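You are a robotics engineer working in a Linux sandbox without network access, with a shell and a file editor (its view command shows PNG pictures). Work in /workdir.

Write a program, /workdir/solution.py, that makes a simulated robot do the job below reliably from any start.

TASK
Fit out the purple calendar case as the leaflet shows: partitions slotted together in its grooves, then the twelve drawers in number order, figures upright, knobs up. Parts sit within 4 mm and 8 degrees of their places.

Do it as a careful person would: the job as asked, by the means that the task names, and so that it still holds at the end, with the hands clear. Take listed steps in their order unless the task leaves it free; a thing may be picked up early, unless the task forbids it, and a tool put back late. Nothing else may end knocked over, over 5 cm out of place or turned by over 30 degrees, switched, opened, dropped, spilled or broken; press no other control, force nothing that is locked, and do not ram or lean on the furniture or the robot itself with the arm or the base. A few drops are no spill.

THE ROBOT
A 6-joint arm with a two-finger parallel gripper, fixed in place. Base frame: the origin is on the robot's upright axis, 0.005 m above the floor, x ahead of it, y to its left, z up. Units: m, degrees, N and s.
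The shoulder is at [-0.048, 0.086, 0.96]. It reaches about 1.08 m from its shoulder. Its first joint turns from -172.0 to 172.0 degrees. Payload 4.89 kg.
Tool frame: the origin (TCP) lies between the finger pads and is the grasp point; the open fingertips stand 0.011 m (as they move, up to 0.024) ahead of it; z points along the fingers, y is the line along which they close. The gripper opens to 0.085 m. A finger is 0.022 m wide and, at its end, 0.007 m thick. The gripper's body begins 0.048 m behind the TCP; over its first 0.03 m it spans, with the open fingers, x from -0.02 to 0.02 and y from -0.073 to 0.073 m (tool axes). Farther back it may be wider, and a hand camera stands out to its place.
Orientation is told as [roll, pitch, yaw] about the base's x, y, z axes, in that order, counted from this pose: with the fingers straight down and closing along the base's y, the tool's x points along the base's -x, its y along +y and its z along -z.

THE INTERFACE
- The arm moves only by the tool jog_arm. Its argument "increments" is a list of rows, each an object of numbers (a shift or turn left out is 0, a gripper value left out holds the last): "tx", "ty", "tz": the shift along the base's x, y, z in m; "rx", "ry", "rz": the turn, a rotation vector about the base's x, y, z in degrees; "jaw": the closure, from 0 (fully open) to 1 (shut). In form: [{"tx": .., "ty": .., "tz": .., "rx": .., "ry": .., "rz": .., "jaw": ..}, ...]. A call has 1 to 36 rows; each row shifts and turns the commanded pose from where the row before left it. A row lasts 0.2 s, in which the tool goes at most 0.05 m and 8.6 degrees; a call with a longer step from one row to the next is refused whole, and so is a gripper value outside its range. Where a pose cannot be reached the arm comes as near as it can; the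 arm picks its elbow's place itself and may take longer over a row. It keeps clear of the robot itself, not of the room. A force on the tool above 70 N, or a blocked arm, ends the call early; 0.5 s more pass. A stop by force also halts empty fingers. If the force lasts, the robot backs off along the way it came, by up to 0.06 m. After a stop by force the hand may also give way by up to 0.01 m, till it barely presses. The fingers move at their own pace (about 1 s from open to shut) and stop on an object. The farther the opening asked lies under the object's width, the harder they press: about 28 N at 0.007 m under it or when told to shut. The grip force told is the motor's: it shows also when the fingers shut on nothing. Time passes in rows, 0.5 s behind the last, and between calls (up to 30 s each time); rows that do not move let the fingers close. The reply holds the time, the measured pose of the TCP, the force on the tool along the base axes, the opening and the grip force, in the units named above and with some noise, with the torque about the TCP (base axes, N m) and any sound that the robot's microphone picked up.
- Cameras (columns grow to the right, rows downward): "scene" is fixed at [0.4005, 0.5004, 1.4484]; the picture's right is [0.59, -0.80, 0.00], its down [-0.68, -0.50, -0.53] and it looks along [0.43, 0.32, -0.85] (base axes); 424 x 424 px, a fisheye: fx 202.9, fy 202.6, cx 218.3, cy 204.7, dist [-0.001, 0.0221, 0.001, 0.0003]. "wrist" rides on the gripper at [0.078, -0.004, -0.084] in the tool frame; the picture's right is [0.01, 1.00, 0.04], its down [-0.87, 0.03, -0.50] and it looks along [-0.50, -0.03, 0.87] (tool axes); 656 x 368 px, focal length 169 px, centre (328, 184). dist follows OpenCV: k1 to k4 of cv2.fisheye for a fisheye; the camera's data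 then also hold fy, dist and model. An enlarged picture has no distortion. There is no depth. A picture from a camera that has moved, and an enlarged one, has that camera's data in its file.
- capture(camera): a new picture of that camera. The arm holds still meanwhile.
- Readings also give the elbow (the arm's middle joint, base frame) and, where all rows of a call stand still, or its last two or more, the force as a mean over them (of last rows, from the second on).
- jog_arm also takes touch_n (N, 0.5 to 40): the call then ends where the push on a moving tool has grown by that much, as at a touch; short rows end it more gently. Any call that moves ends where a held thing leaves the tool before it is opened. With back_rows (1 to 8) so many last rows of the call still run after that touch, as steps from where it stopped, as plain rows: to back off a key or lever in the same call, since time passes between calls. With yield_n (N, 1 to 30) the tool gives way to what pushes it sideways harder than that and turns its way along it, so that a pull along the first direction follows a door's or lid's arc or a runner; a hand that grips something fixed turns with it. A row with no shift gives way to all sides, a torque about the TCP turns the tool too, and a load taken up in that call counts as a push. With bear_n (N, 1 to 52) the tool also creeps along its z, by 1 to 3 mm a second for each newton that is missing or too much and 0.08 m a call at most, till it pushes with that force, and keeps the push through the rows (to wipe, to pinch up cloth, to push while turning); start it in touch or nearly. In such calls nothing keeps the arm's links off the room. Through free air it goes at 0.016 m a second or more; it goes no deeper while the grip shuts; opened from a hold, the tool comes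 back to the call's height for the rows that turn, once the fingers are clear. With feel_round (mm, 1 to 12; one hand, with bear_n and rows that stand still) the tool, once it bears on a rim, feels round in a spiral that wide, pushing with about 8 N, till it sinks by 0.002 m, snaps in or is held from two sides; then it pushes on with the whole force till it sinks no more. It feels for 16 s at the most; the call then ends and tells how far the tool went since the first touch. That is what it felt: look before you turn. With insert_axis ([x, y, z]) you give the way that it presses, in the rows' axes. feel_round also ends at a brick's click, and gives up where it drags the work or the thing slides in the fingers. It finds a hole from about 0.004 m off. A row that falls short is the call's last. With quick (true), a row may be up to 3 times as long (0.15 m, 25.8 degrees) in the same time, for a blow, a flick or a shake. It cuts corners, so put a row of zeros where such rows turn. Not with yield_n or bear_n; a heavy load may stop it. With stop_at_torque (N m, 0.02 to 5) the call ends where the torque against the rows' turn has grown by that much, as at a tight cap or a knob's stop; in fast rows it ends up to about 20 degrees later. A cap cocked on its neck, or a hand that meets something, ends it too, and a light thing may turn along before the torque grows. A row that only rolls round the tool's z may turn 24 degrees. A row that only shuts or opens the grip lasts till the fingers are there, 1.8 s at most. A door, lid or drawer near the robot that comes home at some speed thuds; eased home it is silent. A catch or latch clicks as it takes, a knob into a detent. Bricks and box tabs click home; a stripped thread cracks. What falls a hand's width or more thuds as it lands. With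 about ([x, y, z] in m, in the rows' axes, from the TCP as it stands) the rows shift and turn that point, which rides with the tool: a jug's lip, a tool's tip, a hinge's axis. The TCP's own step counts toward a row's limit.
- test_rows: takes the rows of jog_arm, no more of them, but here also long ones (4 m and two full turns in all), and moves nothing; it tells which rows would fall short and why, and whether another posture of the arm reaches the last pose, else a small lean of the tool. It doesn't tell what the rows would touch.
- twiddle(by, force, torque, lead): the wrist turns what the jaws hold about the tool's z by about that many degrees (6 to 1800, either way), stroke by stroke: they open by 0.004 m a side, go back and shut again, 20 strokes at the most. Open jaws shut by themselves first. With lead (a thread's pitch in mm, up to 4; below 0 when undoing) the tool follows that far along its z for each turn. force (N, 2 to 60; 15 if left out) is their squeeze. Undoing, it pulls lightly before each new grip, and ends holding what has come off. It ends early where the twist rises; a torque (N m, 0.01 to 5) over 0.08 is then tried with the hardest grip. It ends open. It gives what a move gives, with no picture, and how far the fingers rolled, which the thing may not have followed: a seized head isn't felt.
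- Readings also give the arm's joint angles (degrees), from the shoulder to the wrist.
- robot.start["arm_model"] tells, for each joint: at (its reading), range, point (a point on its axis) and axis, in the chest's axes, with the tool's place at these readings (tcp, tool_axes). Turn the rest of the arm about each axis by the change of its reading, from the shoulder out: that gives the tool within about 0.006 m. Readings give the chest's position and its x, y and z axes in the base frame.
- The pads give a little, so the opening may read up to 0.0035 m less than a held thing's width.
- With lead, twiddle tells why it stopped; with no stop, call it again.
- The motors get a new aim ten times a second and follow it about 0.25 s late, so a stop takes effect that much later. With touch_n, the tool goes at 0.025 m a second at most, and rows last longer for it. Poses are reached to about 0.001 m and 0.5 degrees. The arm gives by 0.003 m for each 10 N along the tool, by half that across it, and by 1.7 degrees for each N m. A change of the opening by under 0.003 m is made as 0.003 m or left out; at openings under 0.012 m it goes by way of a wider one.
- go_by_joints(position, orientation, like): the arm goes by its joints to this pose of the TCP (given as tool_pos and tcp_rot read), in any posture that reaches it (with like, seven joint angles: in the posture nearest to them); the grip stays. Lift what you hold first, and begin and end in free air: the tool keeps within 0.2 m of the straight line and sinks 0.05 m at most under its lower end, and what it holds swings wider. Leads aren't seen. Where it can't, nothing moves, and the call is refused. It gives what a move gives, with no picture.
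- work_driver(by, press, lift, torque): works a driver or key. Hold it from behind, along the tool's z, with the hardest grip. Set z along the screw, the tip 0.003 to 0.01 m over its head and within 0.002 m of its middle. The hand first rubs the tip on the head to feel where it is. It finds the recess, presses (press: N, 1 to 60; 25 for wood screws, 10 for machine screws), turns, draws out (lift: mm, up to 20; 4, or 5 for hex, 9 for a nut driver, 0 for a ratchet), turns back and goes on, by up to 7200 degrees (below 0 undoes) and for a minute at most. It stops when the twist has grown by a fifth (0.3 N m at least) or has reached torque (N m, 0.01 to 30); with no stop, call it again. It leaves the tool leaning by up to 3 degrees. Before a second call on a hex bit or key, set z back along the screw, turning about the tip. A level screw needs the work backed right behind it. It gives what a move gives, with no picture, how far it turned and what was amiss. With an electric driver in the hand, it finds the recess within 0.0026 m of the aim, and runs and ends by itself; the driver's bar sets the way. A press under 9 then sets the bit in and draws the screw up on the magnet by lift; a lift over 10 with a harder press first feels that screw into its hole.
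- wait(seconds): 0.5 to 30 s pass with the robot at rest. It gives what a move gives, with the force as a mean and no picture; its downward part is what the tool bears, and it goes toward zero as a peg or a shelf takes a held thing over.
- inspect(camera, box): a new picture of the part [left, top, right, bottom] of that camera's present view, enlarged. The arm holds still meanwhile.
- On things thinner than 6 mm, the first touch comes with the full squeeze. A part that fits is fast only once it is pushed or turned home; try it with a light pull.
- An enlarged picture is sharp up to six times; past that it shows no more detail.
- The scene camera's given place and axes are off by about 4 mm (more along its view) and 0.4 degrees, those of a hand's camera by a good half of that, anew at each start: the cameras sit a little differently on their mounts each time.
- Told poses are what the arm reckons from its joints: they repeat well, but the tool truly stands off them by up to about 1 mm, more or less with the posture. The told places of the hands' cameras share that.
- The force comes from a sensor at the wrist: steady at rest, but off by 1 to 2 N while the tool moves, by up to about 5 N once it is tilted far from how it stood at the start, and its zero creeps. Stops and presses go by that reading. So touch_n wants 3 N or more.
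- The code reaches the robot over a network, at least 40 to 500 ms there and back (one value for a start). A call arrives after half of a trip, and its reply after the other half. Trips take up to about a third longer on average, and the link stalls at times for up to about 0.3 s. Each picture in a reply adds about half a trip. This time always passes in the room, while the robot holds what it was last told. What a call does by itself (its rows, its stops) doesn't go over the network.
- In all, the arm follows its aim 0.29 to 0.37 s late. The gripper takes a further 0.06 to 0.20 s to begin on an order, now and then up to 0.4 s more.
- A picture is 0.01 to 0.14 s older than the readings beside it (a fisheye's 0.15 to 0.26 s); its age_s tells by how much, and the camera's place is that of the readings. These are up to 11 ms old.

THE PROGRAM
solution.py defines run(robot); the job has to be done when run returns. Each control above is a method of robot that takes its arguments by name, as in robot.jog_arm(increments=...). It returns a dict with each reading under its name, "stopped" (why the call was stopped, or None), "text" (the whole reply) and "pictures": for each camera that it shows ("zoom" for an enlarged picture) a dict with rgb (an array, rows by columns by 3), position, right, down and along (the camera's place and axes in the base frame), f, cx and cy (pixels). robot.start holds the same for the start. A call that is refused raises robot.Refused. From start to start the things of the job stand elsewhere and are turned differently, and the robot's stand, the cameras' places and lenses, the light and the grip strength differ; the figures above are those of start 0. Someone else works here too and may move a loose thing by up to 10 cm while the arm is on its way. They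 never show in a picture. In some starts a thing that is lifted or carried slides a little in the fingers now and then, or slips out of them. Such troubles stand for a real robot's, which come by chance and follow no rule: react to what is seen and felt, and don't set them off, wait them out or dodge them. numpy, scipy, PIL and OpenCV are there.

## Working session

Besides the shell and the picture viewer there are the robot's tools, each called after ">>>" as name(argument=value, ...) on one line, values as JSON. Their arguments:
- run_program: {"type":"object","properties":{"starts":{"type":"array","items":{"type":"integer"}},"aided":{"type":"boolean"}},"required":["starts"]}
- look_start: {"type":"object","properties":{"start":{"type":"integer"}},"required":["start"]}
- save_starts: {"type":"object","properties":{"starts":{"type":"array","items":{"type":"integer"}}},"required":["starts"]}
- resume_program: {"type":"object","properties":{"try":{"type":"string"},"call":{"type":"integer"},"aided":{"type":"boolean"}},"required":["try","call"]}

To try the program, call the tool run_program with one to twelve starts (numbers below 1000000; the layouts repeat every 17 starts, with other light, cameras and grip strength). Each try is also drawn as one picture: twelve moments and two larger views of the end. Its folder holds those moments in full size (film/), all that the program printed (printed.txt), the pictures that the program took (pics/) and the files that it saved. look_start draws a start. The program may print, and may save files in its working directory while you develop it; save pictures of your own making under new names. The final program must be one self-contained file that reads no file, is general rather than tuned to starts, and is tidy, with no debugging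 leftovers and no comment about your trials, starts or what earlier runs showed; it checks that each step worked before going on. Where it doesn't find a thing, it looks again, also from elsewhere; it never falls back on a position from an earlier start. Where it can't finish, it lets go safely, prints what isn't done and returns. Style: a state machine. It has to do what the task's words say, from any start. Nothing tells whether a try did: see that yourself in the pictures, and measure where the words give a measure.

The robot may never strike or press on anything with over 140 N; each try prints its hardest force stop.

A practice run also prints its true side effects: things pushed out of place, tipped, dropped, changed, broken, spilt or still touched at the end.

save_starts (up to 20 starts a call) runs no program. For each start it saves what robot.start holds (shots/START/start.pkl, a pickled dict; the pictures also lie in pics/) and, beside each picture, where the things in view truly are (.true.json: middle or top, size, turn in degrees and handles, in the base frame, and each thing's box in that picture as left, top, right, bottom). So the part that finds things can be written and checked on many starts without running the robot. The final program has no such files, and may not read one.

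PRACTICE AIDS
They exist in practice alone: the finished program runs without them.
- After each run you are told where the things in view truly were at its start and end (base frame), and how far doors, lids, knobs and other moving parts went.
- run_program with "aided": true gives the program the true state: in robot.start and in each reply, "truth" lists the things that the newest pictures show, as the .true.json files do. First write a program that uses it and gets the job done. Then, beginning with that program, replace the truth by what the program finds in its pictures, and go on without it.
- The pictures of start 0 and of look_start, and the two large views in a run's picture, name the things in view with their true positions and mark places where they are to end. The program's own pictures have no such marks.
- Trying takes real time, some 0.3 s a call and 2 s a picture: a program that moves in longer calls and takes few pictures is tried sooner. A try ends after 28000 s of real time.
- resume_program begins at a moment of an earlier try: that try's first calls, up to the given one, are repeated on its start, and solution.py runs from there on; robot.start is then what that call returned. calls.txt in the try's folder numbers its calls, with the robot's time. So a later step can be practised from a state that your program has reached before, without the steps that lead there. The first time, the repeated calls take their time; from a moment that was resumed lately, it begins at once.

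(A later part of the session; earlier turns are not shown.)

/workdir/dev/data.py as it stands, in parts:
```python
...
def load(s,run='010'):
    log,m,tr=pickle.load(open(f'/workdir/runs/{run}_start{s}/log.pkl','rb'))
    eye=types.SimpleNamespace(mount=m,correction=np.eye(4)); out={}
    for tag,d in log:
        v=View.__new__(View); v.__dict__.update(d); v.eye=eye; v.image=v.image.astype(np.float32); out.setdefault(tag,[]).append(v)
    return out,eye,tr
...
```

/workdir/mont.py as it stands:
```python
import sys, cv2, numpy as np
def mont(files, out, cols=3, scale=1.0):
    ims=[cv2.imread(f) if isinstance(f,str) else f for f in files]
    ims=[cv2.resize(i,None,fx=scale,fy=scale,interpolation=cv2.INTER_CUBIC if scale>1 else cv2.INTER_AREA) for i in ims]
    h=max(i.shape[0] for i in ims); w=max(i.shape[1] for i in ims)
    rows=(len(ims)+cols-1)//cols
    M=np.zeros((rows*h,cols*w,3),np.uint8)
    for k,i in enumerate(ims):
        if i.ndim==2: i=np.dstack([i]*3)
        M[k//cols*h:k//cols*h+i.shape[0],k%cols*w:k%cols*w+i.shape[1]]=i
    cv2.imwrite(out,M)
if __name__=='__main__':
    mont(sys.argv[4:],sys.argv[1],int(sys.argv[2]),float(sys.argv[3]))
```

```bash
cd /workdir && cat src/40_fit.py src/50_find.py
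```

```text
# ---------------------------------------------------------------- fitting outlines to pictures
# An outline has a row for each point on an edge: its place, the edge's direction, the direction in
# which the picture gets brighter (zero if unknown), and the normals of the two faces that meet there.

Fit = namedtuple("Fit", "pose quality")


def edge(a, b, count, faces=(UP, UP), brighter=(0, 0, 0)):
    a, b = np.asarray(a, float), np.asarray(b, float)
    places = a + np.outer((np.arange(count) + 0.5) / count, b - a)
    return np.hstack([places, np.tile(np.r_[unit_vector(b - a), brighter, faces[0], faces[1]], (count, 1))])


def box_outline(half, counts):
    """The twelve edges of a box that hangs below the origin."""
    rows, axes = [], np.eye(3)
    for i, a, b in product(range(3), (-1, 1), (-1, 1)):
        faces = axes[(i + 1) % 3] * a, axes[(i + 2) % 3] * b
        middle, along = (faces[0] + faces[1] - UP) * half, axes[i] * half * 0.92
        rows.append(edge(middle - along, middle + along, counts[i], faces))
    return np.vstack(rows)


def case_outline():
    """The rim: where the dark wall meets the light liner, and the mouths of the grooves."""
    rows = []
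    for axis, side in product((0, 1), (-1, 1)):
        out, along, cells = np.eye(3)[axis] * side, np.eye(3)[1 - axis], 3 + axis
        wall = out * (CASE_HALF[axis] - CASE_WALL)
        for k in range(cells):
            middle = wall + along * (k - (cells - 1) / 2) * PITCH
            rows.append(edge(middle - 19 * along, middle + 19 * along, 10, brighter=-out))
            for end in (-1, 1):
                if 0 <= k + end < cells:
                    mouth = middle + along * end * (PITCH / 2 - 3.8)
                    rows.append(edge(mouth, mouth - out * CASE_LINER, 1, brighter=-along * end))
    return np.vstack(rows)


def drawer_outline():
    return box_outline(np.array([DRAWER, DRAWER, DEPTH]) / 2, (14, 14, 10))


def slots_of(length):
    return PITCH * (np.array([-1.0, 0.0, 1.0]) if length == LONG else np.array([-0.5, 0.5]))


def partition_outline(length):
    """The board's edges without the slots' mouths and the cut lower corners."""
    rows = box_outline(np.array([length, BOARD, DEPTH]) / 2, (48, 3, 10))
    x, z = rows[:, 0], rows[:, 2]
    rows[z == 0, 6:9] = (UP - rows[:, 9:12] - rows[:, 12:15])[z == 0]
    slotted_side = z > -1 if length == LONG else z < 1 - DEPTH
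    mouth = slotted_side & (np.abs(x[:, None] - slots_of(length)).min(1) < 6)
    return rows[~mouth & ~((np.abs(x) > length / 2 - 4) & (z < 6 - DEPTH))]


def scaled(outline, unit):
    return np.hstack([outline[:, :3] * unit, outline[:, 3:]])


def traced(view, to_camera, outline):
    """An outline in the picture, for one transform to the camera or a stack of them.

    Returns its pixels, their normals, the sign of the step along these, and which points are in sight."""
    axes, origin = np.swapaxes(to_camera[..., :3, :3], -1, -2), to_camera[..., None, :3, 3]
    at, ahead, brighter = (view.pixels((outline[:, :3] + 1e-4 * d) @ axes + origin)
                           for d in (0, outline[:, 3:6], outline[:, 6:9]))
    normal = unit_vector(ahead - at)[..., ::-1] * (1, -1)
    sign = np.sign(np.round(((brighter - at) * normal).sum(-1), 9))
    sight = unit_vector(inverse(to_camera)[..., None, :3, 3] - outline[:, :3])
    facing = np.maximum((sight * outline[:, 9:12]).sum(-1), (sight * outline[:, 12:15]).sum(-1)) > 0.07
    return at, normal, sign, facing & view.shows(at + 2 * normal) & view.shows(at - 2 * normal)


def step_size(change, sign):
    return np.where(sign == 0, np.linalg.norm(change, axis=-1), np.maximum(change.sum(-1) * sign, 0) / 1.7)


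def contrast(views, outline, poses, width=1.0):
    """For each of many poses, how sharply the pictures change across the outline (0 to 1)."""
    total, count = 0, 0.05 * len(outline)
    for view in views:
        at, normal, sign, shown = traced(view, inverse(view.pose) @ poses, outline)
        one, other = (sample(view.image, at + side * width * normal) + 12 for side in (1, -1))
        step = step_size(np.log(one / other), sign)
        total, count = total + (shown * step / (step + 0.15)).sum(-1), count + shown.sum(-1)
    return total / count


def best_pose(views, outline, guess, width=1.0, **ranges):
    """The pose of best contrast among all that lie off the guess by the given shifts and turns."""
    axes = [ranges.get(name, [0.0]) for name in ("x", "y", "z", "rx", "ry", "rz")]
    x = np.stack(np.meshgrid(*axes), -1).reshape(-1, 6)
    steps = np.tile(np.eye(4), (len(x), 1, 1))
    steps[:, :3, 3], steps[:, :3, :3] = x[:, :3], Rotation.from_rotvec(x[:, 3:], degrees=True).as_matrix()
    scores = [contrast(views, outline, guess @ some, width) for some in np.array_split(steps, len(x) // 2000 + 1)]
    return guess @ steps[np.concatenate(scores).argmax()]


def find_edges(view, to_camera, outline, reach):
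    """Looks across each edge for the step in colour.

    Returns the points in sight, the edges' normals in the picture, where along these the steps lie,
    and whether there was a step at all."""
    at, normal, sign, shown = traced(view, to_camera, outline)
    points, at, normal, sign = outline[shown, :3], at[shown], normal[shown], sign[shown, None]
    along = normal[:, ::-1] * (1, -1)
    radius = np.clip(reach * view.f / np.maximum(apply(to_camera, points)[:, 2:], 0.05), 2, 60)
    widest = np.ceil(radius.max(initial=2)) + 1
    offsets = np.arange(-widest, widest + 0.1, 0.5)
    across = at[:, None] + normal[:, None] * offsets[:, None]
    profile = np.mean([sample(view.image, across + along[:, None] * k) for k in (-2, -1, 0, 1, 2)], axis=0)
    step = step_size(profile[:, 2:] - profile[:, :-2], sign)
    offsets, before, here, after = offsets[2:-2], step[:, :-2], step[:, 1:-1], step[:, 2:]
    usable = (here >= before) & (here > after) & (np.abs(offsets) <= radius) & view.shows(across[:, 2:-2])
    merit = usable * np.sqrt(here) * (1 - 0.5 * (offsets / radius) ** 2)
    best = np.arange(len(at)), merit.argmax(1)
    bend = np.minimum(before[best] - 2 * here[best] + after[best], -1e-6)
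    found = (at * normal).sum(1) + offsets[best[1]] + np.clip(0.25 * (before[best] - after[best]) / bend, -0.5, 0.5)
    return points, normal, found, usable[best] & (here[best] > 2.5)


def fit_outline(views, outline, place, spread, reaches):
    """Finds the values x for which place(x, i), the transform to camera i, lays the outline on its edges.

    The values are drawn toward zero according to their spread. Returns them and the share of the
    points in sight that lie on an edge."""
    spread = np.asarray(spread, float)
    x = np.zeros(len(spread))
    for reach in reaches:
        marks = [find_edges(view, place(x, i), outline, reach) for i, view in enumerate(views)]
        distinct = np.concatenate([mark[3] for mark in marks])
        if distinct.sum() < 12:
            return x, 0.0

        def misses(values):
            return np.concatenate([(view.pixels(apply(place(values, i), points)) * normal).sum(1) - found
                                   for i, (view, (points, normal, found, _)) in enumerate(zip(views, marks))])

        slopes = np.column_stack([(misses(x + d) - misses(x)) / 1e-4 for d in np.diag(spread) * 1e-4])
        for _ in range(6):
            miss = misses(x)
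            noise = max(0.25, 1.5 * np.median(np.abs(miss[distinct])))
            weight = distinct / (1 + (miss / (2 * noise)) ** 2) ** 2 / (8 * noise ** 2)
            normal_matrix = slopes.T @ (slopes * weight[:, None]) + np.eye(len(x))
            x = x - spread * np.linalg.solve(normal_matrix, slopes.T @ (weight * miss) + x / spread)
    return x, float(np.mean(distinct & (np.abs(misses(x)) < 1.2)))


def fit_pose(views, outline, guess, spread, reaches):
    """Refines a thing's pose. The spread is given along and about its own axes."""
    cameras = [inverse(view.pose) for view in views]

    def place(x, i):
        shift = x[3 + 3 * i:6 + 3 * i] if i else np.zeros(3)
        return cameras[i] @ frame(shift) @ guess @ nudge(x)

    x, quality = fit_outline(views, outline, place, np.r_[spread, [0.0003] * 3 * (len(views) - 1)], reaches)
    return Fit(guess @ nudge(x), quality)
# ---------------------------------------------------------------- finding things in pictures

def rectangles(view, centre, radius, halves, grain, count):
    """The level rectangles near a point that lie best on edges, as (frame, index of its half sizes)."""
    found = []
    step = np.degrees(1.3 * grain / np.max(halves))
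    for yaw in np.arange(0, 90 if np.ptp(halves[0]) < grain else 180, step):
        plane = flat(*centre, yaw)
        colours, shown = view.plan(plane, (radius, radius), grain)
        shade, shown = np.log(colours + 12), cv2.erode(shown.astype(np.uint8), None, borderValue=0)
        slopes = [np.linalg.norm(cv2.Sobel(shade, -1, *order, scale=1 / 4), axis=2) for order in ((1, 0), (0, 1))]
        edges = [shown * np.maximum(a - 1.5 * b, 0) / (a + 0.06) for a, b in (slopes, slopes[::-1])]
        for index, half in enumerate(halves):
            wide, high = np.round(half / grain).astype(int)
            upright, level = cv2.blur(edges[0], (1, 2 * high - 1)), cv2.blur(edges[1], (2 * wide - 1, 1))
            score = (upright[high:-high, :-2 * wide] * upright[high:-high, 2 * wide:]
                     * level[:-2 * high, wide:-wide] * level[2 * high:, wide:-wide]).clip(0) ** 0.25
            for row, column in np.argwhere((score > 0.2) & (score == cv2.dilate(score, np.ones((5, 5))))):
                offset = (np.array([column + wide, row + high]) - len(shown) // 2) * grain
                found.append((score[row, column], plane @ frame(np.r_[offset, 0]), index))
    kept = []
    for _, pose, index in sorted(found, key=lambda entry: -entry[0]):
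        if len(kept) < count and all(distance(pose, other) > 3 * grain or abs(index - i) > 1 for other, i in kept):
            kept.append((pose, index))
    return kept


def purple(colours):
    red, green, blue = np.moveaxis(colours, -1, 0)
    return (red + 2 * blue - 3 * green) / (red + green + blue + 10) > 0.12


def sight_case(view, centre, radius, units):
    """The case in one picture, taking its rim to lie at the centre's height. Returns a fit and its unit."""
    best, camera, outline = (Fit(None, 0.0), None), inverse(view.pose), case_outline()
    walls = outline[:, :3] - outline[:, 6:9] * CASE_WALL / 2
    for guess, index in rectangles(view, centre, radius, np.outer(units, CASE_HALF - CASE_WALL), 0.0025, 12):
        x, quality = fit_outline([view], scaled(outline, units[index]),
                                 lambda v, _: camera @ guess @ flat(v[0], v[1], 0, v[2]) @ enlarged(v[3]),
                                 [0.005, 0.005, 3, 0.03 if len(units) > 1 else 0.001], [0.006, 0.004, 0.002])
        pose, unit = guess @ flat(x[0], x[1], 0, x[2]), units[index] * (1 + x[3])
        colours, shown = view.colours(apply(pose, walls * unit))
        quality *= np.mean(shown & purple(colours))
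        if quality > best[0].quality:
            best = Fit(pose, quality), unit
    return best


def measure_case(views, guess, unit):
    """Fits the case, its unit and the camera's place on the hand to pictures from several sides."""
    def place(v, i):
        camera = frame(v[11 + 3 * i:14 + 3 * i]) @ views[i].told @ nudge(v[5:11])
        return inverse(camera) @ guess @ flat(*v[:4]) @ enlarged(v[4])

    spread = [0.02] * 3 + [5, 0.05] + [0.002] * 3 + [0.25] * 3 + [0.0002] * 3 * len(views)
    x, quality = fit_outline(views, scaled(case_outline(), unit), place, spread, [0.008, 0.005, 0.003, 0.0015, 0.001])
    return Fit(guess @ flat(*x[:4]), quality), unit * (1 + x[4]), nudge(x[5:11])


def has_label(view, case, unit):
    """Whether the case's front wall bears the golden lettering; None if the wall is hidden."""
    wall = case @ frame(np.array([0, -CASE_HALF[1], -LABEL_AT]) * unit, turn("x", 90))
    colours, shown = view.plan(wall, (60 * unit, 18 * unit), unit)
    gold = np.log((colours[..., 1] + 5) / (colours[..., 2] + 5))
    margins, band = np.r_[2:8, -8:-2], np.r_[13:24]
    clear = shown.all(0) & purple(colours[2:8].mean(0)) & purple(colours[-8:-2].mean(0))
    if clear.mean() < 0.25:
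        return None
    return np.median((gold[band].mean(0) - gold[margins].mean(0))[clear]) > 0.12


def detail(image):
    return cv2.GaussianBlur(image, (0, 0), 0.7) - cv2.GaussianBlur(image, (0, 0), 2.5)


@cache
def figure(number):
    """A drawer's figure, dark on light, at one pixel a unit."""
    canvas = np.ones((23 * 8, 35 * 8), np.float32)
    for place, digit in enumerate(str(number)):
        points = np.array([[int(c, 16) for c in point] for point in STROKES[int(digit)].split()])
        middle = 17.5 + (place - (len(str(number)) - 1) / 2) * DIGIT_PITCH, 11.5
        cv2.polylines(canvas, [np.int32(((points - (4, 7.5)) * (1.05, 1) + middle) * 8)], False, 0, 25)
    return detail(cv2.GaussianBlur(cv2.resize(canvas, (35, 23), interpolation=cv2.INTER_AREA), (0, 0), 1.1))


def read_figure(view, pose, unit):
    """The number that a drawer at this pose shows, and how alike the picture and that figure are."""
    colours, shown = view.plan(pose @ frame((0, FIGURE_AT * unit, 0)), (20 * unit, 14 * unit), unit)
    if shown.mean() < 0.9 or unit_vector(view.pose[:3, 3] - pose[:3, 3]) @ pose[:3, 2] < 0.3:
        return None, 0.0
    face = detail(colours.sum(2))
    likeness = [cv2.matchTemplate(face, figure(n), cv2.TM_CCOEFF_NORMED).max() for n in range(1, 13)]
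    return 1 + int(np.argmax(likeness)), max(likeness)


def has_knob(view, pose, unit):
    """Whether the face at this pose has an even border, and a golden knob over its figure."""
    edges = drawer_outline()[:, :3]
    places = edges[edges[:, 2] == 0] * 0.85, box_corners((-3, KNOB_AT - 3, 10), (3, KNOB_AT + 3, KNOB_HEIGHT))
    border, knob = (np.log(colours[shown] + 5) for colours, shown in (view.colours(apply(pose, p * unit)) for p in places))
    if len(border) < 20 or len(knob) < 3:
        return False
    face = np.median(border, axis=0)
    tint = np.median(knob, axis=0) - face
    return np.mean(np.abs(border - face).max(1) < 0.2) > 0.78 and tint[0] - tint[2] > 0.25


def sight_drawers(view, centre, radius, unit):
    """The upright drawers with their faces at the centre's height, as {number: fit}."""
    found, outline = {}, scaled(drawer_outline(), unit)
    for square, _ in rectangles(view, centre, radius, [np.full(2, DRAWER * unit / 2)], 0.0016, 60):
        guess = max((square @ flat(0, 0, 0, yaw) for yaw in (0, 90, 180, 270)),
                    key=lambda pose: read_figure(view, pose, unit)[1])
        if read_figure(view, guess, unit)[1] > 0.5:
            fit = fit_pose([view], outline, guess, [0.003, 0.003, 0.0005, 0.1, 0.1, 4], [0.003, 0.002, 0.001])
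            number, likeness = read_figure(view, fit.pose, unit)
            quality = fit.quality * likeness
            if quality > (found[number].quality if number in found else 0.6) and has_knob(view, fit.pose, unit):
                found[number] = Fit(fit.pose, quality)
    return found


def ridges(views, centre, radius, unit):
    """Light, level strips of a partition's length that all views agree on, as (frame, length), best first."""
    grain, found = 0.0015, []
    plans = [view.plan(frame(centre), (radius, radius), grain) for view in views]
    grey = np.min([np.where(shown, colours.min(2), 999) for colours, shown in plans], axis=0)
    grey, middle = np.log(grey + 12).astype(np.float32), len(grey) // 2
    for yaw in np.arange(0, 180, 1.5):
        turned = cv2.warpAffine(grey, cv2.getRotationMatrix2D((middle, middle), yaw, 1), grey.shape, borderValue=9)
        ridge = turned - (np.roll(turned, 3, axis=0) + np.roll(turned, -3, axis=0)) / 2
        ridge = np.clip(ridge / 0.15, 0, 1) * (cv2.dilate(turned, None) < 6) - 0.5
        for length in (LONG, SHORT):
            score = cv2.blur(ridge, (int(length * unit / grain) | 1, 1)) * length
            for row, column in np.argwhere((score > 0.25 * length) & (score == cv2.dilate(score, np.ones((5, 31))))):
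                offset = frame(((column - middle) * grain, (row - middle) * grain, 0))
                found.append((score[row, column], flat(*centre, yaw) @ offset, length))
    kept = []
    for _, pose, length in sorted(found, key=lambda entry: -entry[0]):
        if not any(in_line(pose, other, 0.004) for other, _ in kept):
            kept.append((pose, length))
    return kept


def in_line(pose, other, within):
    x, y, _ = apply(inverse(other), pose[:3, 3])
    return abs(x) < 0.1 and abs(y) < within


def partition_contrast(views, pose, length, unit):
    """The contrast along a partition's length or at either of its ends, whichever is least."""
    outline = partition_outline(length)
    pieces = np.abs(outline[:, 3]) > 0.5, outline[:, 0] == length / 2, outline[:, 0] == -length / 2
    return min(contrast(views, scaled(outline[piece], unit), pose) for piece in pieces)


def sight_partitions(views, centre, radius, unit):
    """The partitions that stand on the table at the centre's height, or in the stand, as (fit, length)."""
    found = []
    for top, length in ridges(views, centre + UP * (DEPTH + STAND_BASE) * unit, radius, unit)[:24]:
        near = sorted(views, key=lambda view: distance(view.pose, top) + ~view.shows(view.project(top[:3, 3])))[:3]
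        outline = scaled(partition_outline(length), unit)
        for slant, sunk in (0, 0), (-5, 0), (5, 0), (0, STAND_BASE * unit):
            pose = raised(top, -sunk) @ frame(axes=turn("x", slant))
            pose = best_pose(near, outline, pose, y=either_way(0.003, 0.0005), rz=either_way(1.2, 0.4))
            pose = best_pose(near, outline, pose, x=either_way(0.016, 0.001))
            pose = fit_pose(near, outline, pose, [0.003, 0.003, 0.001, 2, 0.3, 2], [0.001, 0.0007]).pose
            found.append((Fit(pose, partition_contrast(near, pose, length, unit)), length))
    kept = []
    for fit, length in sorted(found, key=lambda entry: -entry[0].quality):
        if fit.quality > 0.45 and not any(in_line(fit.pose, other.pose, 0.015) for other, _ in kept):
            kept.append((fit, length))
    return kept
```

```bash
cd /workdir && cat src/60_parts.py src/70_table.py
```

```text
# ---------------------------------------------------------------- the parts

# A way to take a part: the tool's pose in the part's frame, the opening to come with, the width
# that the fingers should then find, and how awkward it is.
Grip = namedtuple("Grip", "tool gap width cost")


def tips_at(point, axes, gap=0.0):
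    return frame(point, axes) @ frame((0, 0, -tip_length(gap)))


class Part:
    """A part's frame lies in the middle of its top. Its seats are given in the case's frame."""

    def __init__(self, name, size, outline, seats, unit):
        self.name, self.seats, self.unit = name, seats, unit
        self.outline = scaled(outline, unit)
        self.body = box_corners((-size[0] / 2, -size[1] / 2, -DEPTH), (size[0] / 2, size[1] / 2, 0)) * unit
        self.boxes = [self.body]
        self.pose = None
        self.done = False

    @property
    def corners(self):
        return np.vstack(self.boxes)

    @property
    def middle(self):
        return apply(self.pose, self.body.mean(0))


class Partition(Part):
    def __init__(self, length, offset, unit):
        seat = flat(0, offset * unit, 0, 0) if length == LONG else flat(offset * unit, 0, 0, 90)
        super().__init__("a long partition" if length == LONG else "a short partition", (length, BOARD),
                         partition_outline(length), [seat, seat @ flat(0, 0, 0, 180)], unit)
        self.length = length

    def grips(self):
        """By its faces, from the top edge, between the slots."""
        places = (-0.016, 0.016) if self.length == LONG else (-0.03, 0, 0.03)
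        return [Grip(tips_at((x, 0, -0.018), hand_axes(yaw, (0, tilt))), 0.022, BOARD * self.unit,
                     max(tilt, -1.2 * tilt) + 400 * (abs(x) - min(map(abs, places))))
                for x, yaw, tilt in product(places, (0, 180), range(-25, 41, 5))]

    def refit(self, view, pose, held):
        """Seen edge on, the top shows the board's place along and across it, and its heading."""
        top = self.outline[self.outline[:, 2] == 0]
        if held:
            top = top * (np.arange(15) // 3 != 2)
        else:
            pose = best_pose([view], top, pose, 2.0, y=either_way(0.008, 0.0004), rz=either_way(4, 0.4))
        pose = best_pose([view], top, pose, 2.0, x=either_way(0.006, 0.0003))
        return fit_pose([view], top, pose, [0.002, 0.001, 0.003 if held else 0.0003, 0.01, 0.01, 1], [0.001, 0.0005])


class Drawer(Part):
    def __init__(self, number, unit):
        row, column = divmod(number - 1, 4)
        seat = frame(np.array([column - 1.5, 1 - row, 0]) * PITCH * unit)
        super().__init__(f"drawer {number}", (DRAWER, DRAWER), drawer_outline(), [seat], unit)
        self.number = number
        self.boxes.append(box_corners((-KNOB_RADIUS, KNOB_AT - KNOB_RADIUS, 0),
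                                      (KNOB_RADIUS, KNOB_AT + KNOB_RADIUS, KNOB_HEIGHT)) * unit)

    def grips(self):
        """By its knob, from any side."""
        return [Grip(tips_at((0, KNOB_AT * self.unit, 0.002 + 0.011 * np.sin(np.radians(abs(tilt)))),
                             hand_axes(yaw, (0, tilt))), 0.034, 2 * KNOB_RADIUS * self.unit, 2 * abs(tilt))
                for yaw, tilt in product(range(0, 360, 15), (0, -10, -20, -30))]

    def refit(self, view, pose, held):
        spread = [0.003] * 3 + [4] * 3 if held else [0.005, 0.005, 0.002, 0.1, 0.1, 3]
        if not held:
            pose = best_pose([view], self.outline, pose, 3.0, x=either_way(0.008, 0.001), y=either_way(0.008, 0.001),
                             rz=either_way(6, 2))
        return fit_pose([view], self.outline, pose, spread, [0.004 if held else 0.002, 0.002, 0.001, 0.0005])
# ---------------------------------------------------------------- what stands on the table

Plan = namedtuple("Plan", "grip target")


def box_distance(points, pose, corners):
    """How near the points come to a box; below zero inside it."""
    beyond = np.abs(apply(inverse(pose), points) - corners.mean(0)) - np.ptp(corners, axis=0) / 2
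    return (np.linalg.norm(beyond.clip(0), axis=1) + beyond.max(1).clip(None, 0)).min(initial=1.0)


class Table:
    """The case and the parts as last seen, and the room that they leave the hand."""

    def __init__(self, arm, case, unit):
        self.arm, self.case, self.unit = arm, case, unit
        self.z = case[2, 3] - CASE_HEIGHT * unit
        self.overhead = case[2, 3] + KNOB_HEIGHT * unit + 0.012
        self.box = box_corners(np.r_[-CASE_HALF, -CASE_HEIGHT], np.r_[CASE_HALF, 0]) * unit
        sides = [(self.box[self.box @ out > 0], out) for out in np.vstack([np.eye(3)[:2], -np.eye(3)[:2]])]
        self.walls = [np.vstack([side, side - out * (CASE_WALL + CASE_LINER) * unit]) for side, out in sides]
        self.partitions = ([Partition(LONG, offset, unit) for offset in slots_of(SHORT)]
                           + [Partition(SHORT, offset, unit) for offset in slots_of(LONG)])
        self.drawers = [Drawer(number, unit) for number in range(1, 13)]
        self.parts = self.partitions + self.drawers

    @property
    def rim(self):
        return apply(self.case, self.box[1::2])

    def over_case(self, point):
        return (np.abs(apply(inverse(self.case), point)[:2]) < CASE_HALF * self.unit + 0.004).all()

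    def note_drawers(self, views, level=0.0):
        """Takes in the upright drawers that stand so far above the table. Returns those that were seen."""
        z, sightings, seen = self.z + level + DEPTH * self.unit, [], []
        for view in views:
            sightings += sight_drawers(view, view.middle(z), 0.3, self.unit).items()
        for number, fit in sorted(sightings, key=lambda entry: -entry[1].quality):
            drawer = self.drawers[number - 1]
            if drawer not in seen and all(distance(fit.pose, other.pose) > 0.03 for other in seen):
                drawer.pose = fit.pose
                seen.append(drawer)
        for drawer in self.drawers:
            if drawer not in seen and drawer.pose is not None and any(distance(drawer.pose, d.pose) < 0.03 for d in seen):
                drawer.pose = None
        return seen

    def loose_partitions(self, views, centre, radius):
        found = sight_partitions(views, np.r_[centre[:2], self.z], radius, self.unit)
        return [(fit.pose, length) for fit, length in found if not self.over_case(fit.pose[:3, 3])]

    def note_partitions(self, views, centre):
        """Takes in the standing partitions, the farthest from the robot first. Returns those that were seen."""
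        found, seen = self.loose_partitions(views, centre, 0.25), []
        for kind in (LONG, SHORT):
            poses = sorted((pose for pose, length in found if length == kind), key=lambda T: -np.hypot(*T[:2, 3]))
            parts = [part for part in self.partitions if part.length == kind and not part.done]
            for part in parts[len(poses):]:
                part.pose = None
            for part, pose in zip(parts, poses):
                foot = apply(pose, (0, 0, -0.7 * DEPTH * self.unit))
                part.pose = flat(foot[0], foot[1], pose[2, 3], heading(pose))
                seen.append(part)
        return seen

    def clearance(self, points, leaving_out=()):
        """How near the points come to the case or to a part."""
        points = points[points[:, 2] < self.z + 0.12]
        boxes = [(self.case, wall) for wall in self.walls]
        boxes += [(self.seats(part)[0] if part.done else part.pose, box) for part in self.parts
                  if part.pose is not None and part not in leaving_out for box in part.boxes]
        return min(box_distance(points, pose, box) for pose, box in boxes)

    def admits(self, pose, grip, moving):
        """Whether the hand can come to the part at this pose, and leave again."""
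        tool = pose @ grip.tool
        if tool[2, 2] > -0.3 or not self.arm.reaches(tool, raised(tool, 0.08)):
            return False
        hand = apply(tool, hand_points(grip.gap))
        return (hand[:, 2].min() > self.z + 0.001 and self.arm.posture(tool).forearm > self.z + 0.13
                and self.clearance(hand, moving) > 0.001)

    def plan(self, part, pose, targets, moving=()):
        """The handiest way to bring a part from this pose to one of the targets, and what it costs."""
        def twist(tool):
            return (yaw_and_tilt(tool[:3, :3])[0] / 60) ** 2

        options = [(grip.cost + 1.5 * twist(pose @ grip.tool) + twist(target @ grip.tool), Plan(grip, target))
                   for grip in part.grips() if self.arm.reaches(pose @ grip.tool) for target in targets]
        for cost, plan in sorted(options, key=lambda option: option[0]):
            if all(self.admits(place, plan.grip, [part, *moving]) for place in (pose, plan.target)):
                return plan, cost
        return None, np.inf

    def seats(self, part):
        return [self.case @ seat for seat in part.seats]

    def in_stand(self):
        return [part for part in self.partitions if not part.done and part.pose is not None and lean(part.pose) < 8
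                and abs(part.pose[2, 3] - self.z - (DEPTH + STAND_BASE) * self.unit) < STAND_BASE * self.unit / 2]

    def plan_draw(self, part):
        """A partition by which to draw the stand along, and the motion, that bring this part within reach."""
        parts = self.in_stand()
        handle = min(parts, key=lambda other: np.linalg.norm(other.middle - self.arm.pivot))
        toward = handle.pose[:3, 1] * np.sign(handle.pose[:3, 1] @ self.arm.inward(handle.middle))
        for shift, yaw in sorted(product(np.arange(0, 0.11, 0.015), either_way(18, 6)), key=lambda m: 400 * m[0] + abs(m[1])):
            motion = flat(*(handle.middle + turn("z", yaw / 2) @ toward * shift), yaw) @ frame(-handle.middle)
            swept = np.vstack([apply(motion @ other.pose, other.outline[:, :3] * (1, 12, 1)) for other in parts])
            if self.clearance(swept, parts) > 0.003 and self.plan(part, motion @ part.pose, self.seats(part), parts)[1] < 0.7 * AWKWARD:
                return handle, motion
        return part, None
```

```bash
cd /workdir && cat src/80_job.py; cat build.py dev/spy.py dev/trace.py
```

```text
# ---------------------------------------------------------------- the state machine

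State = Enum("State", "FIND_CASE MEASURE_CASE SURVEY CHOOSE SEARCH APPROACH TAKE DRAW CARRY INSERT "
                      "RELEASE CHECK INSPECT RECOVER GIVE_UP WITHDRAW END")

# Where the camera is pointed to look over the space ahead of the robot, and how far below the shoulder.
SURVEY = [(0.62, 0.3), (0.62, 0.02), (0.62, -0.24), (0.88, -0.24), (0.88, 0.02), (0.88, 0.3), (0.85, 0.56), (0.6, 0.56)]
SURVEY_DROP = 0.17


class Job:
    """Each state is a method that returns the next one, or raises Trouble."""

    def __init__(self, robot):
        self.robot = robot
        self.arm = Arm(robot)
        self.eye = Eye(robot, self.arm)
        self.setbacks = Counter()
        self.failed = None      # the state in which the last trouble came
        self.sighting = None    # roughly where the case is
        self.table = None
        self.part = None        # the part being worked on
        self.plan = None
        self.hold = None        # its pose in the tool frame, while it is held
        self.motion = None      # how the stand is to be drawn by it
        self.drawn = np.eye(4)  # how the stand has been drawn so far

    def run(self):
        state = State.FIND_CASE
        while state is not State.END:
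            try:
                state = getattr(self, state.name.lower())()
            except (Trouble, self.robot.Refused) as trouble:
                print(f"{state.name}: {trouble}")
                state = self.after_trouble(state)
        left = [part.name for part in self.table.parts if not part.done] if self.table else ["the whole job"]
        print("Not done: " + ", ".join(left) if left else "The case is fitted out.")

    def after_trouble(self, state):
        if state in (State.GIVE_UP, State.WITHDRAW):
            return State(state.value + 1)
        if state is not State.RECOVER:
            self.failed = state
        self.setbacks[self.part] += 1
        return State.RECOVER if self.setbacks[self.part] <= 8 else State.GIVE_UP

    # ------------------------------------------------------------ moving and looking

    def travel(self, goal):
        """Goes up, across and down, so that the hand and what it holds pass over the case and the parts."""
        start, z = self.arm.aim, goal[2, 3]
        if self.table:
            points = hand_points(round(self.arm.gap, 2))
            if self.hold is not None:
                points = np.vstack([points, apply(self.hold, self.part.corners)])
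            z = self.table.overhead - min((points @ T[2, :3]).min() for T in [start] + self.arm.way(start, goal))
        self.arm.move(*(at_height(T, max(z, T[2, 3])) for T in (start, goal)), goal)

    def look_at(self, point, radius, offset, yaw=0.0):
        self.travel(self.eye.facing(point, offset, yaw))
        return self.eye.look(point + radius * np.array([turn("z", a)[0] for a in range(0, 360, 30)]))

    def look_round(self, z):
        """Pictures of the whole work top, from other places after each setback."""
        again = self.setbacks[self.part]
        aside = turn("z", 130 * again)[:, 0] * 0.07 * min(again, 1)
        for x, y in SURVEY:
            point = np.array([x, y, z]) + aside
            yield self.look_at(point, 0.2, ((0.55 - point[0]) / 3, 0, 0.34))

    def look_at_partitions(self, pose):
        centre = np.r_[pose[:2, 3], self.table.z + 0.03]
        across = turn("z", heading(pose))[:, 1]
        across *= np.sign(across @ self.arm.inward(centre))
        views = [self.look_at(centre, 0.19, across * aside + UP * height)
                 for aside, height in ((-0.06, 0.3), (0.05, 0.3), (0.16, 0.26))]
        return self.table.note_partitions(views, centre)

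    def follow_case(self):
        """Brings the case's pose up to date from where the hand is. Returns whether it was still there."""
        table, view = self.table, self.eye.look(self.table.rim)
        if self.hold is not None:
            view.hide(apply(view.tool @ self.hold, self.part.corners))
        fit = fit_pose([view], scaled(case_outline(), table.unit), table.case,
                       [0.005, 0.005, 0.0005, 0.01, 0.01, 3], [0.004, 0.002, 0.001])
        if fit.quality > 0.7:
            table.case = flat(*fit.pose[:2, 3], table.case[2, 3], heading(fit.pose))
        return fit.quality > 0.7

    def find_case_again(self):
        table = self.table
        for offset in ((-0.03, 0, 0.36), (-0.1, 0.08, 0.34), (-0.1, -0.08, 0.34)):
            fit, _ = sight_case(self.look_at(table.case[:3, 3], 0.25, offset), table.case[:3, 3], 0.28, [table.unit])
            if fit.quality > 0.6:
                yaw = heading(table.case) + wrap(heading(fit.pose) - heading(table.case), 180)
                table.case = flat(*fit.pose[:3, 3], yaw)
                return
        raise Trouble("the case isn't where it was")

    def holding(self):
        return abs(self.arm.gap - self.plan.grip.width) < min(0.004, 0.6 * self.plan.grip.width)

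    def make_sure_of_hold(self):
        if not self.holding():
            raise Trouble(f"{self.part.name} isn't between the fingers")

    def let_go(self):
        self.part.pose, self.hold = self.arm.pose @ self.hold, None
        self.arm.set_gap(self.plan.grip.gap - 0.004)
        self.arm.move(raised(self.arm.aim, 0.04), step=0.02)

    def press(self, point, force):
        """Presses on a point of the case with shut fingers. Returns how far above it they were stopped."""
        tool = tips_at(point, hand_axes(yaw_and_tilt(self.arm.aim[:3, :3])[0]))
        self.travel(raised(tool, 0.04))
        if self.arm.gap > 0.002:
            self.arm.set_gap(0)
        if not self.arm.probe(raised(tool, 0.005), force):
            self.arm.probe(raised(tool, -0.007), force, step=0.002)
        return self.arm.pose[2, 3] - tool[2, 3]

    # ------------------------------------------------------------ states

    def find_case(self):
        z = self.robot.start["chest position"][2] - SURVEY_DROP
        for view in self.look_round(z):
            fit, _ = sight_case(view, view.middle(z), 0.38, UNITS)
            if fit.quality > 0.3:
                self.sighting = fit.pose[:3, 3]
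                return State.MEASURE_CASE
        raise Trouble("the case isn't in view")

    def measure_case(self):
        """Finds the case's height and size from two sides, then its front, then all of it more closely."""
        views = [self.look_at(self.sighting, 0.17, (-0.02, aside, 0.3)) for aside in (-0.05, 0.05)]
        (left, unit), (right, _) = (sight_case(view, self.sighting, 0.2, UNITS) for view in views)
        if min(left.quality, right.quality) < 0.6:
            raise Trouble("the case's rim isn't clear")
        first, baseline = views[0].pose[:3, 3], views[1].pose[:3, 3] - views[0].pose[:3, 3]
        stretch = baseline @ baseline / ((baseline + left.pose[:3, 3] - right.pose[:3, 3]) @ baseline)
        case, unit = flat(*(first + (left.pose[:3, 3] - first) * stretch), heading(left.pose)), unit * stretch

        fronts = sorted((case, case @ flat(0, 0, 0, 180)), key=lambda T: T[:3, 1] @ self.arm.inward(T[:3, 3]))
        for front, back in (fronts, fronts[::-1]):
            out = -front[:3, 1]
            yaw = np.clip(wrap(heading(front) + 90), -80, 80)
            views.append(self.look_at(case[:3, 3] + 0.04 * out, 0.14, 0.17 * out + 0.24 * UP, yaw))
            labelled = has_label(views[-1], front, unit)
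            if labelled is not None:
                break
        else:
            raise Trouble("the case's label isn't in view")

        views += [self.look_at(case[:3, 3], 0.13, turn("z", yaw) @ (-back_off, 0, height), yaw)
                  for yaw, back_off, height in ((80, 0.07, 0.2), (0, 0.1, 0.19), (0, 0.0, 0.18), (-80, 0.07, 0.2))]
        fit, unit, correction = measure_case(views, front if labelled else back, unit)
        if fit.quality < 0.85:
            raise Trouble("the pictures of the case don't agree")
        self.eye.correction = correction
        self.table = Table(self.arm, fit.pose, unit)
        return State.SURVEY

    def survey(self):
        table = self.table
        views = list(self.look_round(table.case[2, 3]))
        table.note_drawers(views)
        poses = [pose for pose, _ in table.loose_partitions(views, np.mean(SURVEY, axis=0), 0.7)]
        for _ in range(2):
            if poses and any(part.pose is None for part in table.partitions):
                group = [pose[:3, 3] for pose in poses if distance(pose, poses[0]) < 0.22]
                poses = [part.pose for part in self.look_at_partitions(frame(np.mean(group, axis=0), poses[0][:3, :3]))]
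        missing = [part.name for part in table.parts if part.pose is None]
        if missing and self.setbacks[self.part] < 3:
            raise Trouble("not found: " + ", ".join(missing))
        return State.CHOOSE

    def choose(self):
        """The next part of the leaflet; the stand is drawn nearer if need be, and put back by its last partition."""
        table = self.table
        self.part, self.motion = next((part for part in table.parts if not part.done), None), None
        if self.part is None:
            return State.INSPECT
        if self.part.pose is None:
            return State.SEARCH
        if table.in_stand() == [self.part] and not np.allclose(self.drawn, np.eye(4)):
            self.motion = inverse(self.drawn)
        elif self.part in table.in_stand() and table.plan(self.part, self.part.pose, table.seats(self.part))[1] > AWKWARD:
            self.part, self.motion = table.plan_draw(self.part)
        return State.APPROACH

    def search(self):
        table, part = self.table, self.part
        if part.pose is None:
            return State.SURVEY
        if isinstance(part, Partition):
            if part in self.look_at_partitions(part.pose):
                return State.CHOOSE
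        else:
            centre = np.r_[part.middle[:2], table.case[2, 3]]
            for offset in ((-0.03, 0, 0.28), (-0.1, 0.08, 0.26)):
                if part in table.note_drawers([self.look_at(centre, 0.17, offset)]):
                    return State.CHOOSE
        part.pose = None
        raise Trouble(f"{part.name} isn't near where it was")

    def approach(self):
        """Brings the open fingers over the part, and looks whether it still stands there."""
        table, part = self.table, self.part
        for _ in range(3):
            if self.motion is None:
                self.plan, _ = table.plan(part, part.pose, table.seats(part))
            else:
                self.plan, _ = table.plan(part, part.pose, [self.motion @ part.pose], table.in_stand())
            if self.plan is None:
                raise Trouble(f"the hand can't get at {part.name}")
            self.travel(part.pose @ self.plan.grip.tool @ frame((0, 0, -0.04)))
            self.arm.set_gap(self.plan.grip.gap)
            fit = part.refit(self.eye.look(apply(part.pose, part.corners)), part.pose, held=False)
            if fit.quality < 0.7:
                raise Trouble(f"{part.name} isn't where it was")
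            shift, part.pose = distance(fit.pose, part.pose), fit.pose
            if shift < 0.005 and self.arm.reaches(part.pose @ self.plan.grip.tool, spare=0.003):
                return State.TAKE
        raise Trouble(f"{part.name} doesn't keep its place")

    def take(self):
        arm, tool = self.arm, self.part.pose @ self.plan.grip.tool
        ready = tool @ frame((0, 0, -0.025))
        arm.move(ready)
        arm.settle(ready)
        if arm.probe(arm.aim @ frame((0, 0, 0.025)), force=5) and distance(arm.pose, tool) > 0.004:
            arm.move(ready, step=0.01)
            raise Trouble(f"the fingers met something at {self.part.name}")
        arm.set_gap(0)
        self.hold = inverse(arm.pose) @ self.part.pose
        self.make_sure_of_hold()
        return State.CARRY if self.motion is None else State.DRAW

    def draw(self):
        others, before = [part for part in self.table.in_stand() if part is not self.part], self.arm.pose
        stopped = self.arm.probe(self.motion @ self.arm.aim, force=10, step=0.004)
        motion = self.arm.pose @ inverse(before) if stopped else self.motion
        self.drawn = motion @ self.drawn
        for part in others:
            part.pose = motion @ part.pose
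        self.let_go()
        self.look_at_partitions(self.part.pose)
        if stopped:
            raise Trouble("the stand met something")
        return State.CHOOSE

    def carry(self):
        """Brings the part over its seat, till the case and the part in the hand are seen to be in line."""
        arm, table, part = self.arm, self.table, self.part
        seat = min(part.seats, key=lambda seat: angle(table.case @ seat, self.plan.target))
        arm.move(raised(arm.aim, 0.02), step=0.012)
        for _ in range(5):
            above = at_height(table.case @ seat, table.overhead + DEPTH * table.unit)
            self.travel(above @ inverse(self.hold))
            self.make_sure_of_hold()
            if not self.follow_case():
                self.find_case_again()
                continue
            view = self.eye.look(apply(arm.pose @ self.hold, part.corners))
            fit = part.refit(view, view.tool @ self.hold, held=True)
            if fit.quality > 0.6:
                self.hold = inverse(view.tool) @ fit.pose
            self.plan = Plan(self.plan.grip, table.case @ seat)
            if distance(arm.pose @ self.hold, at_height(self.plan.target, above[2, 3])) < 0.004:
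                return State.INSERT
        raise Trouble(f"{part.name} doesn't come in line with its seat")

    def insert(self):
        arm, depth, again = self.arm, DEPTH * self.table.unit, self.setbacks[self.part, State.INSERT]
        aside = frame(turn("z", 110 * again)[:, 0] * 0.0012 * (again > 1))
        home = self.plan.target @ aside @ inverse(self.hold)
        mouth = raised(home, depth + 0.004)
        arm.move(at_height(home, arm.aim[2, 3]))
        if not arm.probe(mouth):
            arm.settle(mouth)
            arm.probe(raised(arm.aim, -depth - 0.005))
        if arm.pose[2, 3] - home[2, 3] > depth - 0.008:
            self.setbacks[self.part, State.INSERT] += 1
            raise Trouble(f"{self.part.name} caught on an edge")
        if arm.pose[2, 3] - home[2, 3] > 0.003:
            arm.probe(at_height(arm.aim, home[2, 3]), force=10, step=0.003)
        return State.RELEASE

    def release(self):
        self.let_go()
        return State.CHECK

    def check(self):
        """A partition is pressed home and felt to be flush; a drawer is seen to sit in its cell."""
        table, part = self.table, self.part
        if not self.follow_case():
            self.find_case_again()
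        seat = table.seats(part)[0]
        if isinstance(part, Partition):
            for force in (5, 15):
                proud = [self.press(apply(seat, (side * (part.length - PITCH) / 2 * table.unit, 0, 0)), force)
                         for side in (-1, 1)]
                if max(proud) < 0.002:
                    break
            part.pose = raised(seat, max(proud))
        else:
            view, face = self.eye.look(apply(seat, part.corners)), part.outline[part.outline[:, 2] == 0]
            part.pose = fit_pose([view], face, seat, [0.002, 0.002, 0.002, 0.1, 0.1, 3], [0.001, 0.0005]).pose
            if not has_knob(view, part.pose, table.unit):
                raise Trouble(f"{part.name} isn't seen in its cell")
        if distance(part.pose, seat) > 0.003 or angle(part.pose, seat) > 6:
            raise Trouble(f"{part.name} doesn't sit home")
        part.done = True
        return State.CHOOSE

    def inspect(self):
        table = self.table
        views = [self.look_at(table.case[:3, 3], 0.14, (-0.01, aside, 0.26)) for aside in (-0.04, 0.04)]
        self.follow_case()
        seen = table.note_drawers(views, (CASE_HEIGHT - DEPTH) * table.unit)
        for drawer in table.drawers:
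            seat = table.seats(drawer)[0]
            drawer.done = drawer in seen and distance(drawer.pose, seat) < 0.004 and angle(drawer.pose, seat) < 8
        if not all(drawer.done for drawer in table.drawers):
            raise Trouble("not every drawer is seen in its cell")
        return State.WITHDRAW

    def recover(self):
        if self.hold is not None and self.holding() and self.motion is None:
            return State.CARRY
        if self.hold is not None:
            self.let_go()
        if self.table is None:
            return State.FIND_CASE
        if self.part is None:
            return State.SURVEY if self.failed is State.SURVEY else State.CHOOSE
        return State.SEARCH

    def give_up(self):
        if self.hold is not None and self.holding():
            origin = self.part.pose @ inverse(self.hold)
            self.travel(raised(origin, 0.03))
            self.arm.probe(raised(origin, -0.002))
        return State.WITHDRAW

    def withdraw(self):
        if self.hold is not None:
            self.let_go()
        self.arm.move(raised(self.arm.aim, 0.1))
        return State.END


def run(robot):
    Job(robot).run()
import glob,sys
src='\n\n'.join(open(f).read().rstrip('\n')+'\n' for f in sorted(glob.glob('/workdir/src/*.py')))
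open('/workdir/dev/sol.py','w').write(src)
if len(sys.argv)>1 and sys.argv[1]=='final': open('/workdir/solution.py','w').write(src)
elif len(sys.argv)>1:
    open('/workdir/solution.py','w').write(src+'\n\n'+'\n\n'.join(open(f).read() for f in sys.argv[1:]))
import pickle,time
np.set_printoptions(suppress=True,linewidth=200,precision=2)
def mm(T): return np.r_[T[:3,3]*1000,spin_of(T[:3,:3])]
class Spy:
    def __init__(s,robot): s.r=robot; s.start=robot.start; s.Refused=robot.Refused; s.truth=robot.start.get('truth'); s.n=0
    def __getattr__(s,name):
        def f(**k):
            r=getattr(s.r,name)(**k); s.n+=1
            if r.get('truth'): s.truth=r['truth']
            if r['stopped']: print('   [call',s.n,r['stopped'][:60],r.get('contact_force'),r.get('moment'),r.get('finger_gap'),']')
            if 'sound' in r['text'] or 'heard' in r['text']: print('   [',s.n,[l for l in r['text'].split('\n') if 'sound' in l or 'heard' in l],']')
            return r
        return f
NAMES='one two three four five six seven eight nine ten eleven twelve'.split()
def true_of(job,part):
    tr=job.robot.truth or []
    key='day %s drawer'%NAMES[part.number-1] if isinstance(part,Drawer) else 'partition'
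    return [(t['name'][:9],t['centre'],t['yaw'],t['tilt'],t['foot_top_z']) for t in tr if key in t['name']]
def wrap_state(name):
    f=getattr(Job,name)
    def g(self):
        n0=self.robot.n
        if name=='recover': print('!! recover',self.robot.n,self.part and self.part.name,self.arm.gap,mm(self.arm.pose)[:3])
        try: return f(self)
        finally:
            x=''
            if name=='measure_case' and self.table: x=(mm(self.table.case),self.table.unit*210600,mm(self.eye.correction),(self.robot.start.get('truth') or [''])[0])
            if name=='choose': x=(self.part and self.part.name,self.motion is not None and mm(self.motion))
            if name=='insert' and self.hold is not None: x=(mm(inverse(self.plan.target)@self.arm.pose@self.hold),self.arm.reading['contact_force'])
            if name=='check' and self.part.pose is not None: x=mm(inverse(self.table.seats(self.part)[0])@self.part.pose)
            if name=='search' and self.part: x=('!!',self.part.pose is not None and mm(self.part.pose),true_of(self,self.part))
            if name=='inspect': x=[d.pose is not None and mm(inverse(self.table.seats(d)[0])@d.pose)[[0,1,5]].round(1).tolist() for d in self.table.drawers]
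            print(name,n0,self.robot.n,x)
    setattr(Job,name,g)
for st in State:
    if st is not State.END: wrap_state(st.name.lower())
def wrap_refit(cls):
    f=cls.refit
    def g(self,view,pose,held):
        r=f(self,view,pose,held); print('   refit',held,round(r.quality,2),mm(inverse(pose)@r.pose)); return r
    cls.refit=g
wrap_refit(Drawer); wrap_refit(Partition)
_fc=Job.follow_case
def fc(self):
    c=self.table.case; r=_fc(self); print('   case',r,mm(inverse(c)@self.table.case)[[0,1,5]]); return r
Job.follow_case=fc
_pr=Job.press
def pr(self,*a):
    r=_pr(self,*a); print('   press',round(r*1000,1),self.arm.reading['contact_force']); return r
Job.press=pr
_lk=Eye.look; LOOKS=[]
def lk(self,*a,**k):
    v=_lk(self,*a,**k); LOOKS.append((self.robot.n,self.arm.gap)); return v
Eye.look=lk
def run(robot):
    job=Job(Spy(robot))
    try: job.run()
    finally:
        T=job.table
        pickle.dump(dict(mount=job.eye.mount,correction=job.eye.correction,looks=LOOKS,case=T and T.case,unit=T and T.unit,parts=T and [(p.pose,p.done) for p in T.parts],start={k:v for k,v in robot.start.items() if k!='pictures'}),open('state.pkl','wb'))
    print(' '*3000)
```

```bash
cd /workdir && cat dev/data.py dev/t_plan.py; ls shots | tr '\n' ' '; python3 - <<'E'
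import json,glob
f=sorted(glob.glob('/workdir/shots/0/pics/*scene*.true.json'))
d=json.load(open(f[0]))
print(json.dumps(d)[:1500])
E
```

```text
import sys,glob,pickle,types
sys.path[:0]=['/workdir','/workdir/dev']
from sol import *
import sol
from mont import mont
np.set_printoptions(suppress=True,linewidth=200,precision=2)
def mm(T): return np.r_[T[:3,3]*1000,spin_of(T[:3,:3])]
STARTS=[102,105,107,108,109,110,112,113,115,118]
def load(s,run='010'):
    log,m,tr=pickle.load(open(f'/workdir/runs/{run}_start{s}/log.pkl','rb'))
    eye=types.SimpleNamespace(mount=m,correction=np.eye(4)); out={}
    for tag,d in log:
        v=View.__new__(View); v.__dict__.update(d); v.eye=eye; v.image=v.image.astype(np.float32); out.setdefault(tag,[]).append(v)
    return out,eye,tr
def bgr(im): return np.ascontiguousarray(np.clip(im,0,255).astype(np.uint8)[...,::-1])
import json,os
class Run:
    def __init__(s,pat):
        s.d=glob.glob('/workdir/runs/'+pat)[0]; s.st=pickle.load(open(s.d+'/state.pkl','rb')); s.u=s.st['unit']; s.case=s.st['case']
        s.eye=types.SimpleNamespace(mount=s.st['mount'],correction=s.st['correction'],arm=types.SimpleNamespace(gap=0))
        s.files=sorted(glob.glob(s.d+'/pics/*_zoom.png'),key=lambda f:int(os.path.basename(f).split('_')[0])); s.looks=s.st['looks']; s.calls=[l[0] for l in s.looks]
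    def view(s,call):
        i=s.calls.index(call); f=s.files[i]; j=json.load(open(f[:-3]+'json')); j['rgb']=cv2.imread(f)[...,::-1]; s.eye.arm.gap=s.looks[i][1]; return View(s.eye,j)
    def between(s,a,b): return [s.view(c) for c in s.calls if a<c<=b]
def draw(v,*items,mask=True):
    im=bgr(v.image)
    if mask: cv2.drawContours(im,cv2.findContours(1-v.open,cv2.RETR_LIST,cv2.CHAIN_APPROX_SIMPLE)[0],-1,(0,255,0),1)
    for (o,P),c in zip(items,[(0,0,255),(255,255,0),(0,255,255),(255,0,255)]*9):
        at,_,_,sh=traced(v,inverse(v.pose)@P,o)
        for p in at[sh]: cv2.circle(im,tuple(np.round(p*4).astype(int).tolist()),5,c,-1,cv2.LINE_AA,2)
    return im
import sys,time,json; sys.path.insert(0,'/workdir/dev')
from data import *
names='one two three four five six seven eight nine ten eleven twelve'.split()
def world(s):
    st=pickle.load(open(f'/workdir/shots/{s}/start.pkl','rb')); arm=Arm(types.SimpleNamespace(start=st)); tr={}
    for f in glob.glob(f'/workdir/shots/{s}/**/*.true.json',recursive=True):
        j=json.load(open(f)); j=j if isinstance(j,list) else next(v for v in j.values() if isinstance(v,list))
        for t in j: tr[(t['name'],tuple(t.get('centre',())))]=t
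    tr=list(tr.values()); cs=[t for t in tr if 'case' in t['name']][0]; u=cs['size'][0]/210.6
    T=Table(arm,flat(*cs['centre'][:2],cs['foot_top_z'][1],cs['yaw']),u)
    ps=sorted([t for t in tr if t['name'].endswith('partition')],key=lambda t:(t['name'],t['centre'][0]))
    for p,t in zip(T.partitions,ps): p.pose=flat(*t['centre'][:2],t['foot_top_z'][1],t['yaw'])
    for t in tr:
        if 'drawer' in t['name']: T.drawers[names.index(t['name'].split()[1])].pose=flat(*t['centre'][:2],T.z+DEPTH*u,t['yaw'])
    return T
if __name__=='__main__':
  for s in range(17):
    T=world(s); t0=time.time(); out=[]
    for p in T.parts:
        out.append('?' if p.pose is None else '%.0f'%T.plan(p,p.pose,T.seats(p))[1])
    t1=time.time(); p,pl=T.plan_draw()
    print(s,*out,'|',None if p is None else (T.parts.index(p),((pl.target[:2,3]-p.pose[:2,3])*1000).round(),round(wrap(heading(pl.target)-heading(p.pose)))),'%.1f %.1f'%(t1-t0,time.time()-t1))
0 1 10 1000 11 12 13 14 15 16 17 18 19 2 20 24 28 3 34 37 4 5 5003 6 7 8 9 {"time_s": 0.0, "things": [{"name": "purple calendar case", "centre": [0.697, 0.336, 0.76], "size": [0.221, 0.169, 0.049], "yaw": -157.0, "tilt": 0, "foot_top_z": [0.735, 0.785], "box": [274, 238, 333, 314]}, {"name": "long partition", "centre": [0.638, 0.575, 0.764], "size": [0.212, 0.003, 0.045], "yaw": -70.0, "tilt": 0, "foot_top_z": [0.741, 0.786], "box": [211, 241, 271, 263]}, {"name": "long partition", "centre": [0.682, 0.591, 0.764], "size": [0.212, 0.003, 0.045], "yaw": -70.0, "tilt": 0, "foot_top_z": [0.741, 0.786], "box": [215, 230, 273, 251]}, {"name": "short partition", "centre": [0.725, 0.607, 0.764], "size": [0.159, 0.003, 0.045], "yaw": 110.0, "tilt": 0, "foot_top_z": [0.741, 0.786], "box": [226, 221, 268, 237]}, {"name": "short partition", "centre":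 [0.769, 0.623, 0.764], "size": [0.159, 0.003, 0.045], "yaw": 110.0, "tilt": 0, "foot_top_z": [0.741, 0.786], "box": [228, 211, 270, 228]}, {"name": "short partition", "centre": [0.812, 0.639, 0.764], "size": [0.159, 0.003, 0.045], "yaw": 110.0, "tilt": 0, "foot_top_z": [0.741, 0.786], "box": [232, 201, 272, 217]}, {"name": "day one drawer", "centre": [0.679, -0.13, 0.765], "size": [0.047, 0.047, 0.06], "yaw": -102.0, "tilt": 0, "foot_top_z": [0.735, 0.795], "box": [377, 319, 404, 349]}, {"name": "day two drawer", "centre": [0.846, 0.05, 0.765], "size": [0.047, 0.047, 0.06], "yaw": -139.0, "tilt": 0, "foot_top_z": [0.735, 0.795], "box": [363, 269, 384, 286]}, {"name": "day three drawer", "centre": [0.826, -0.033, 0.
```

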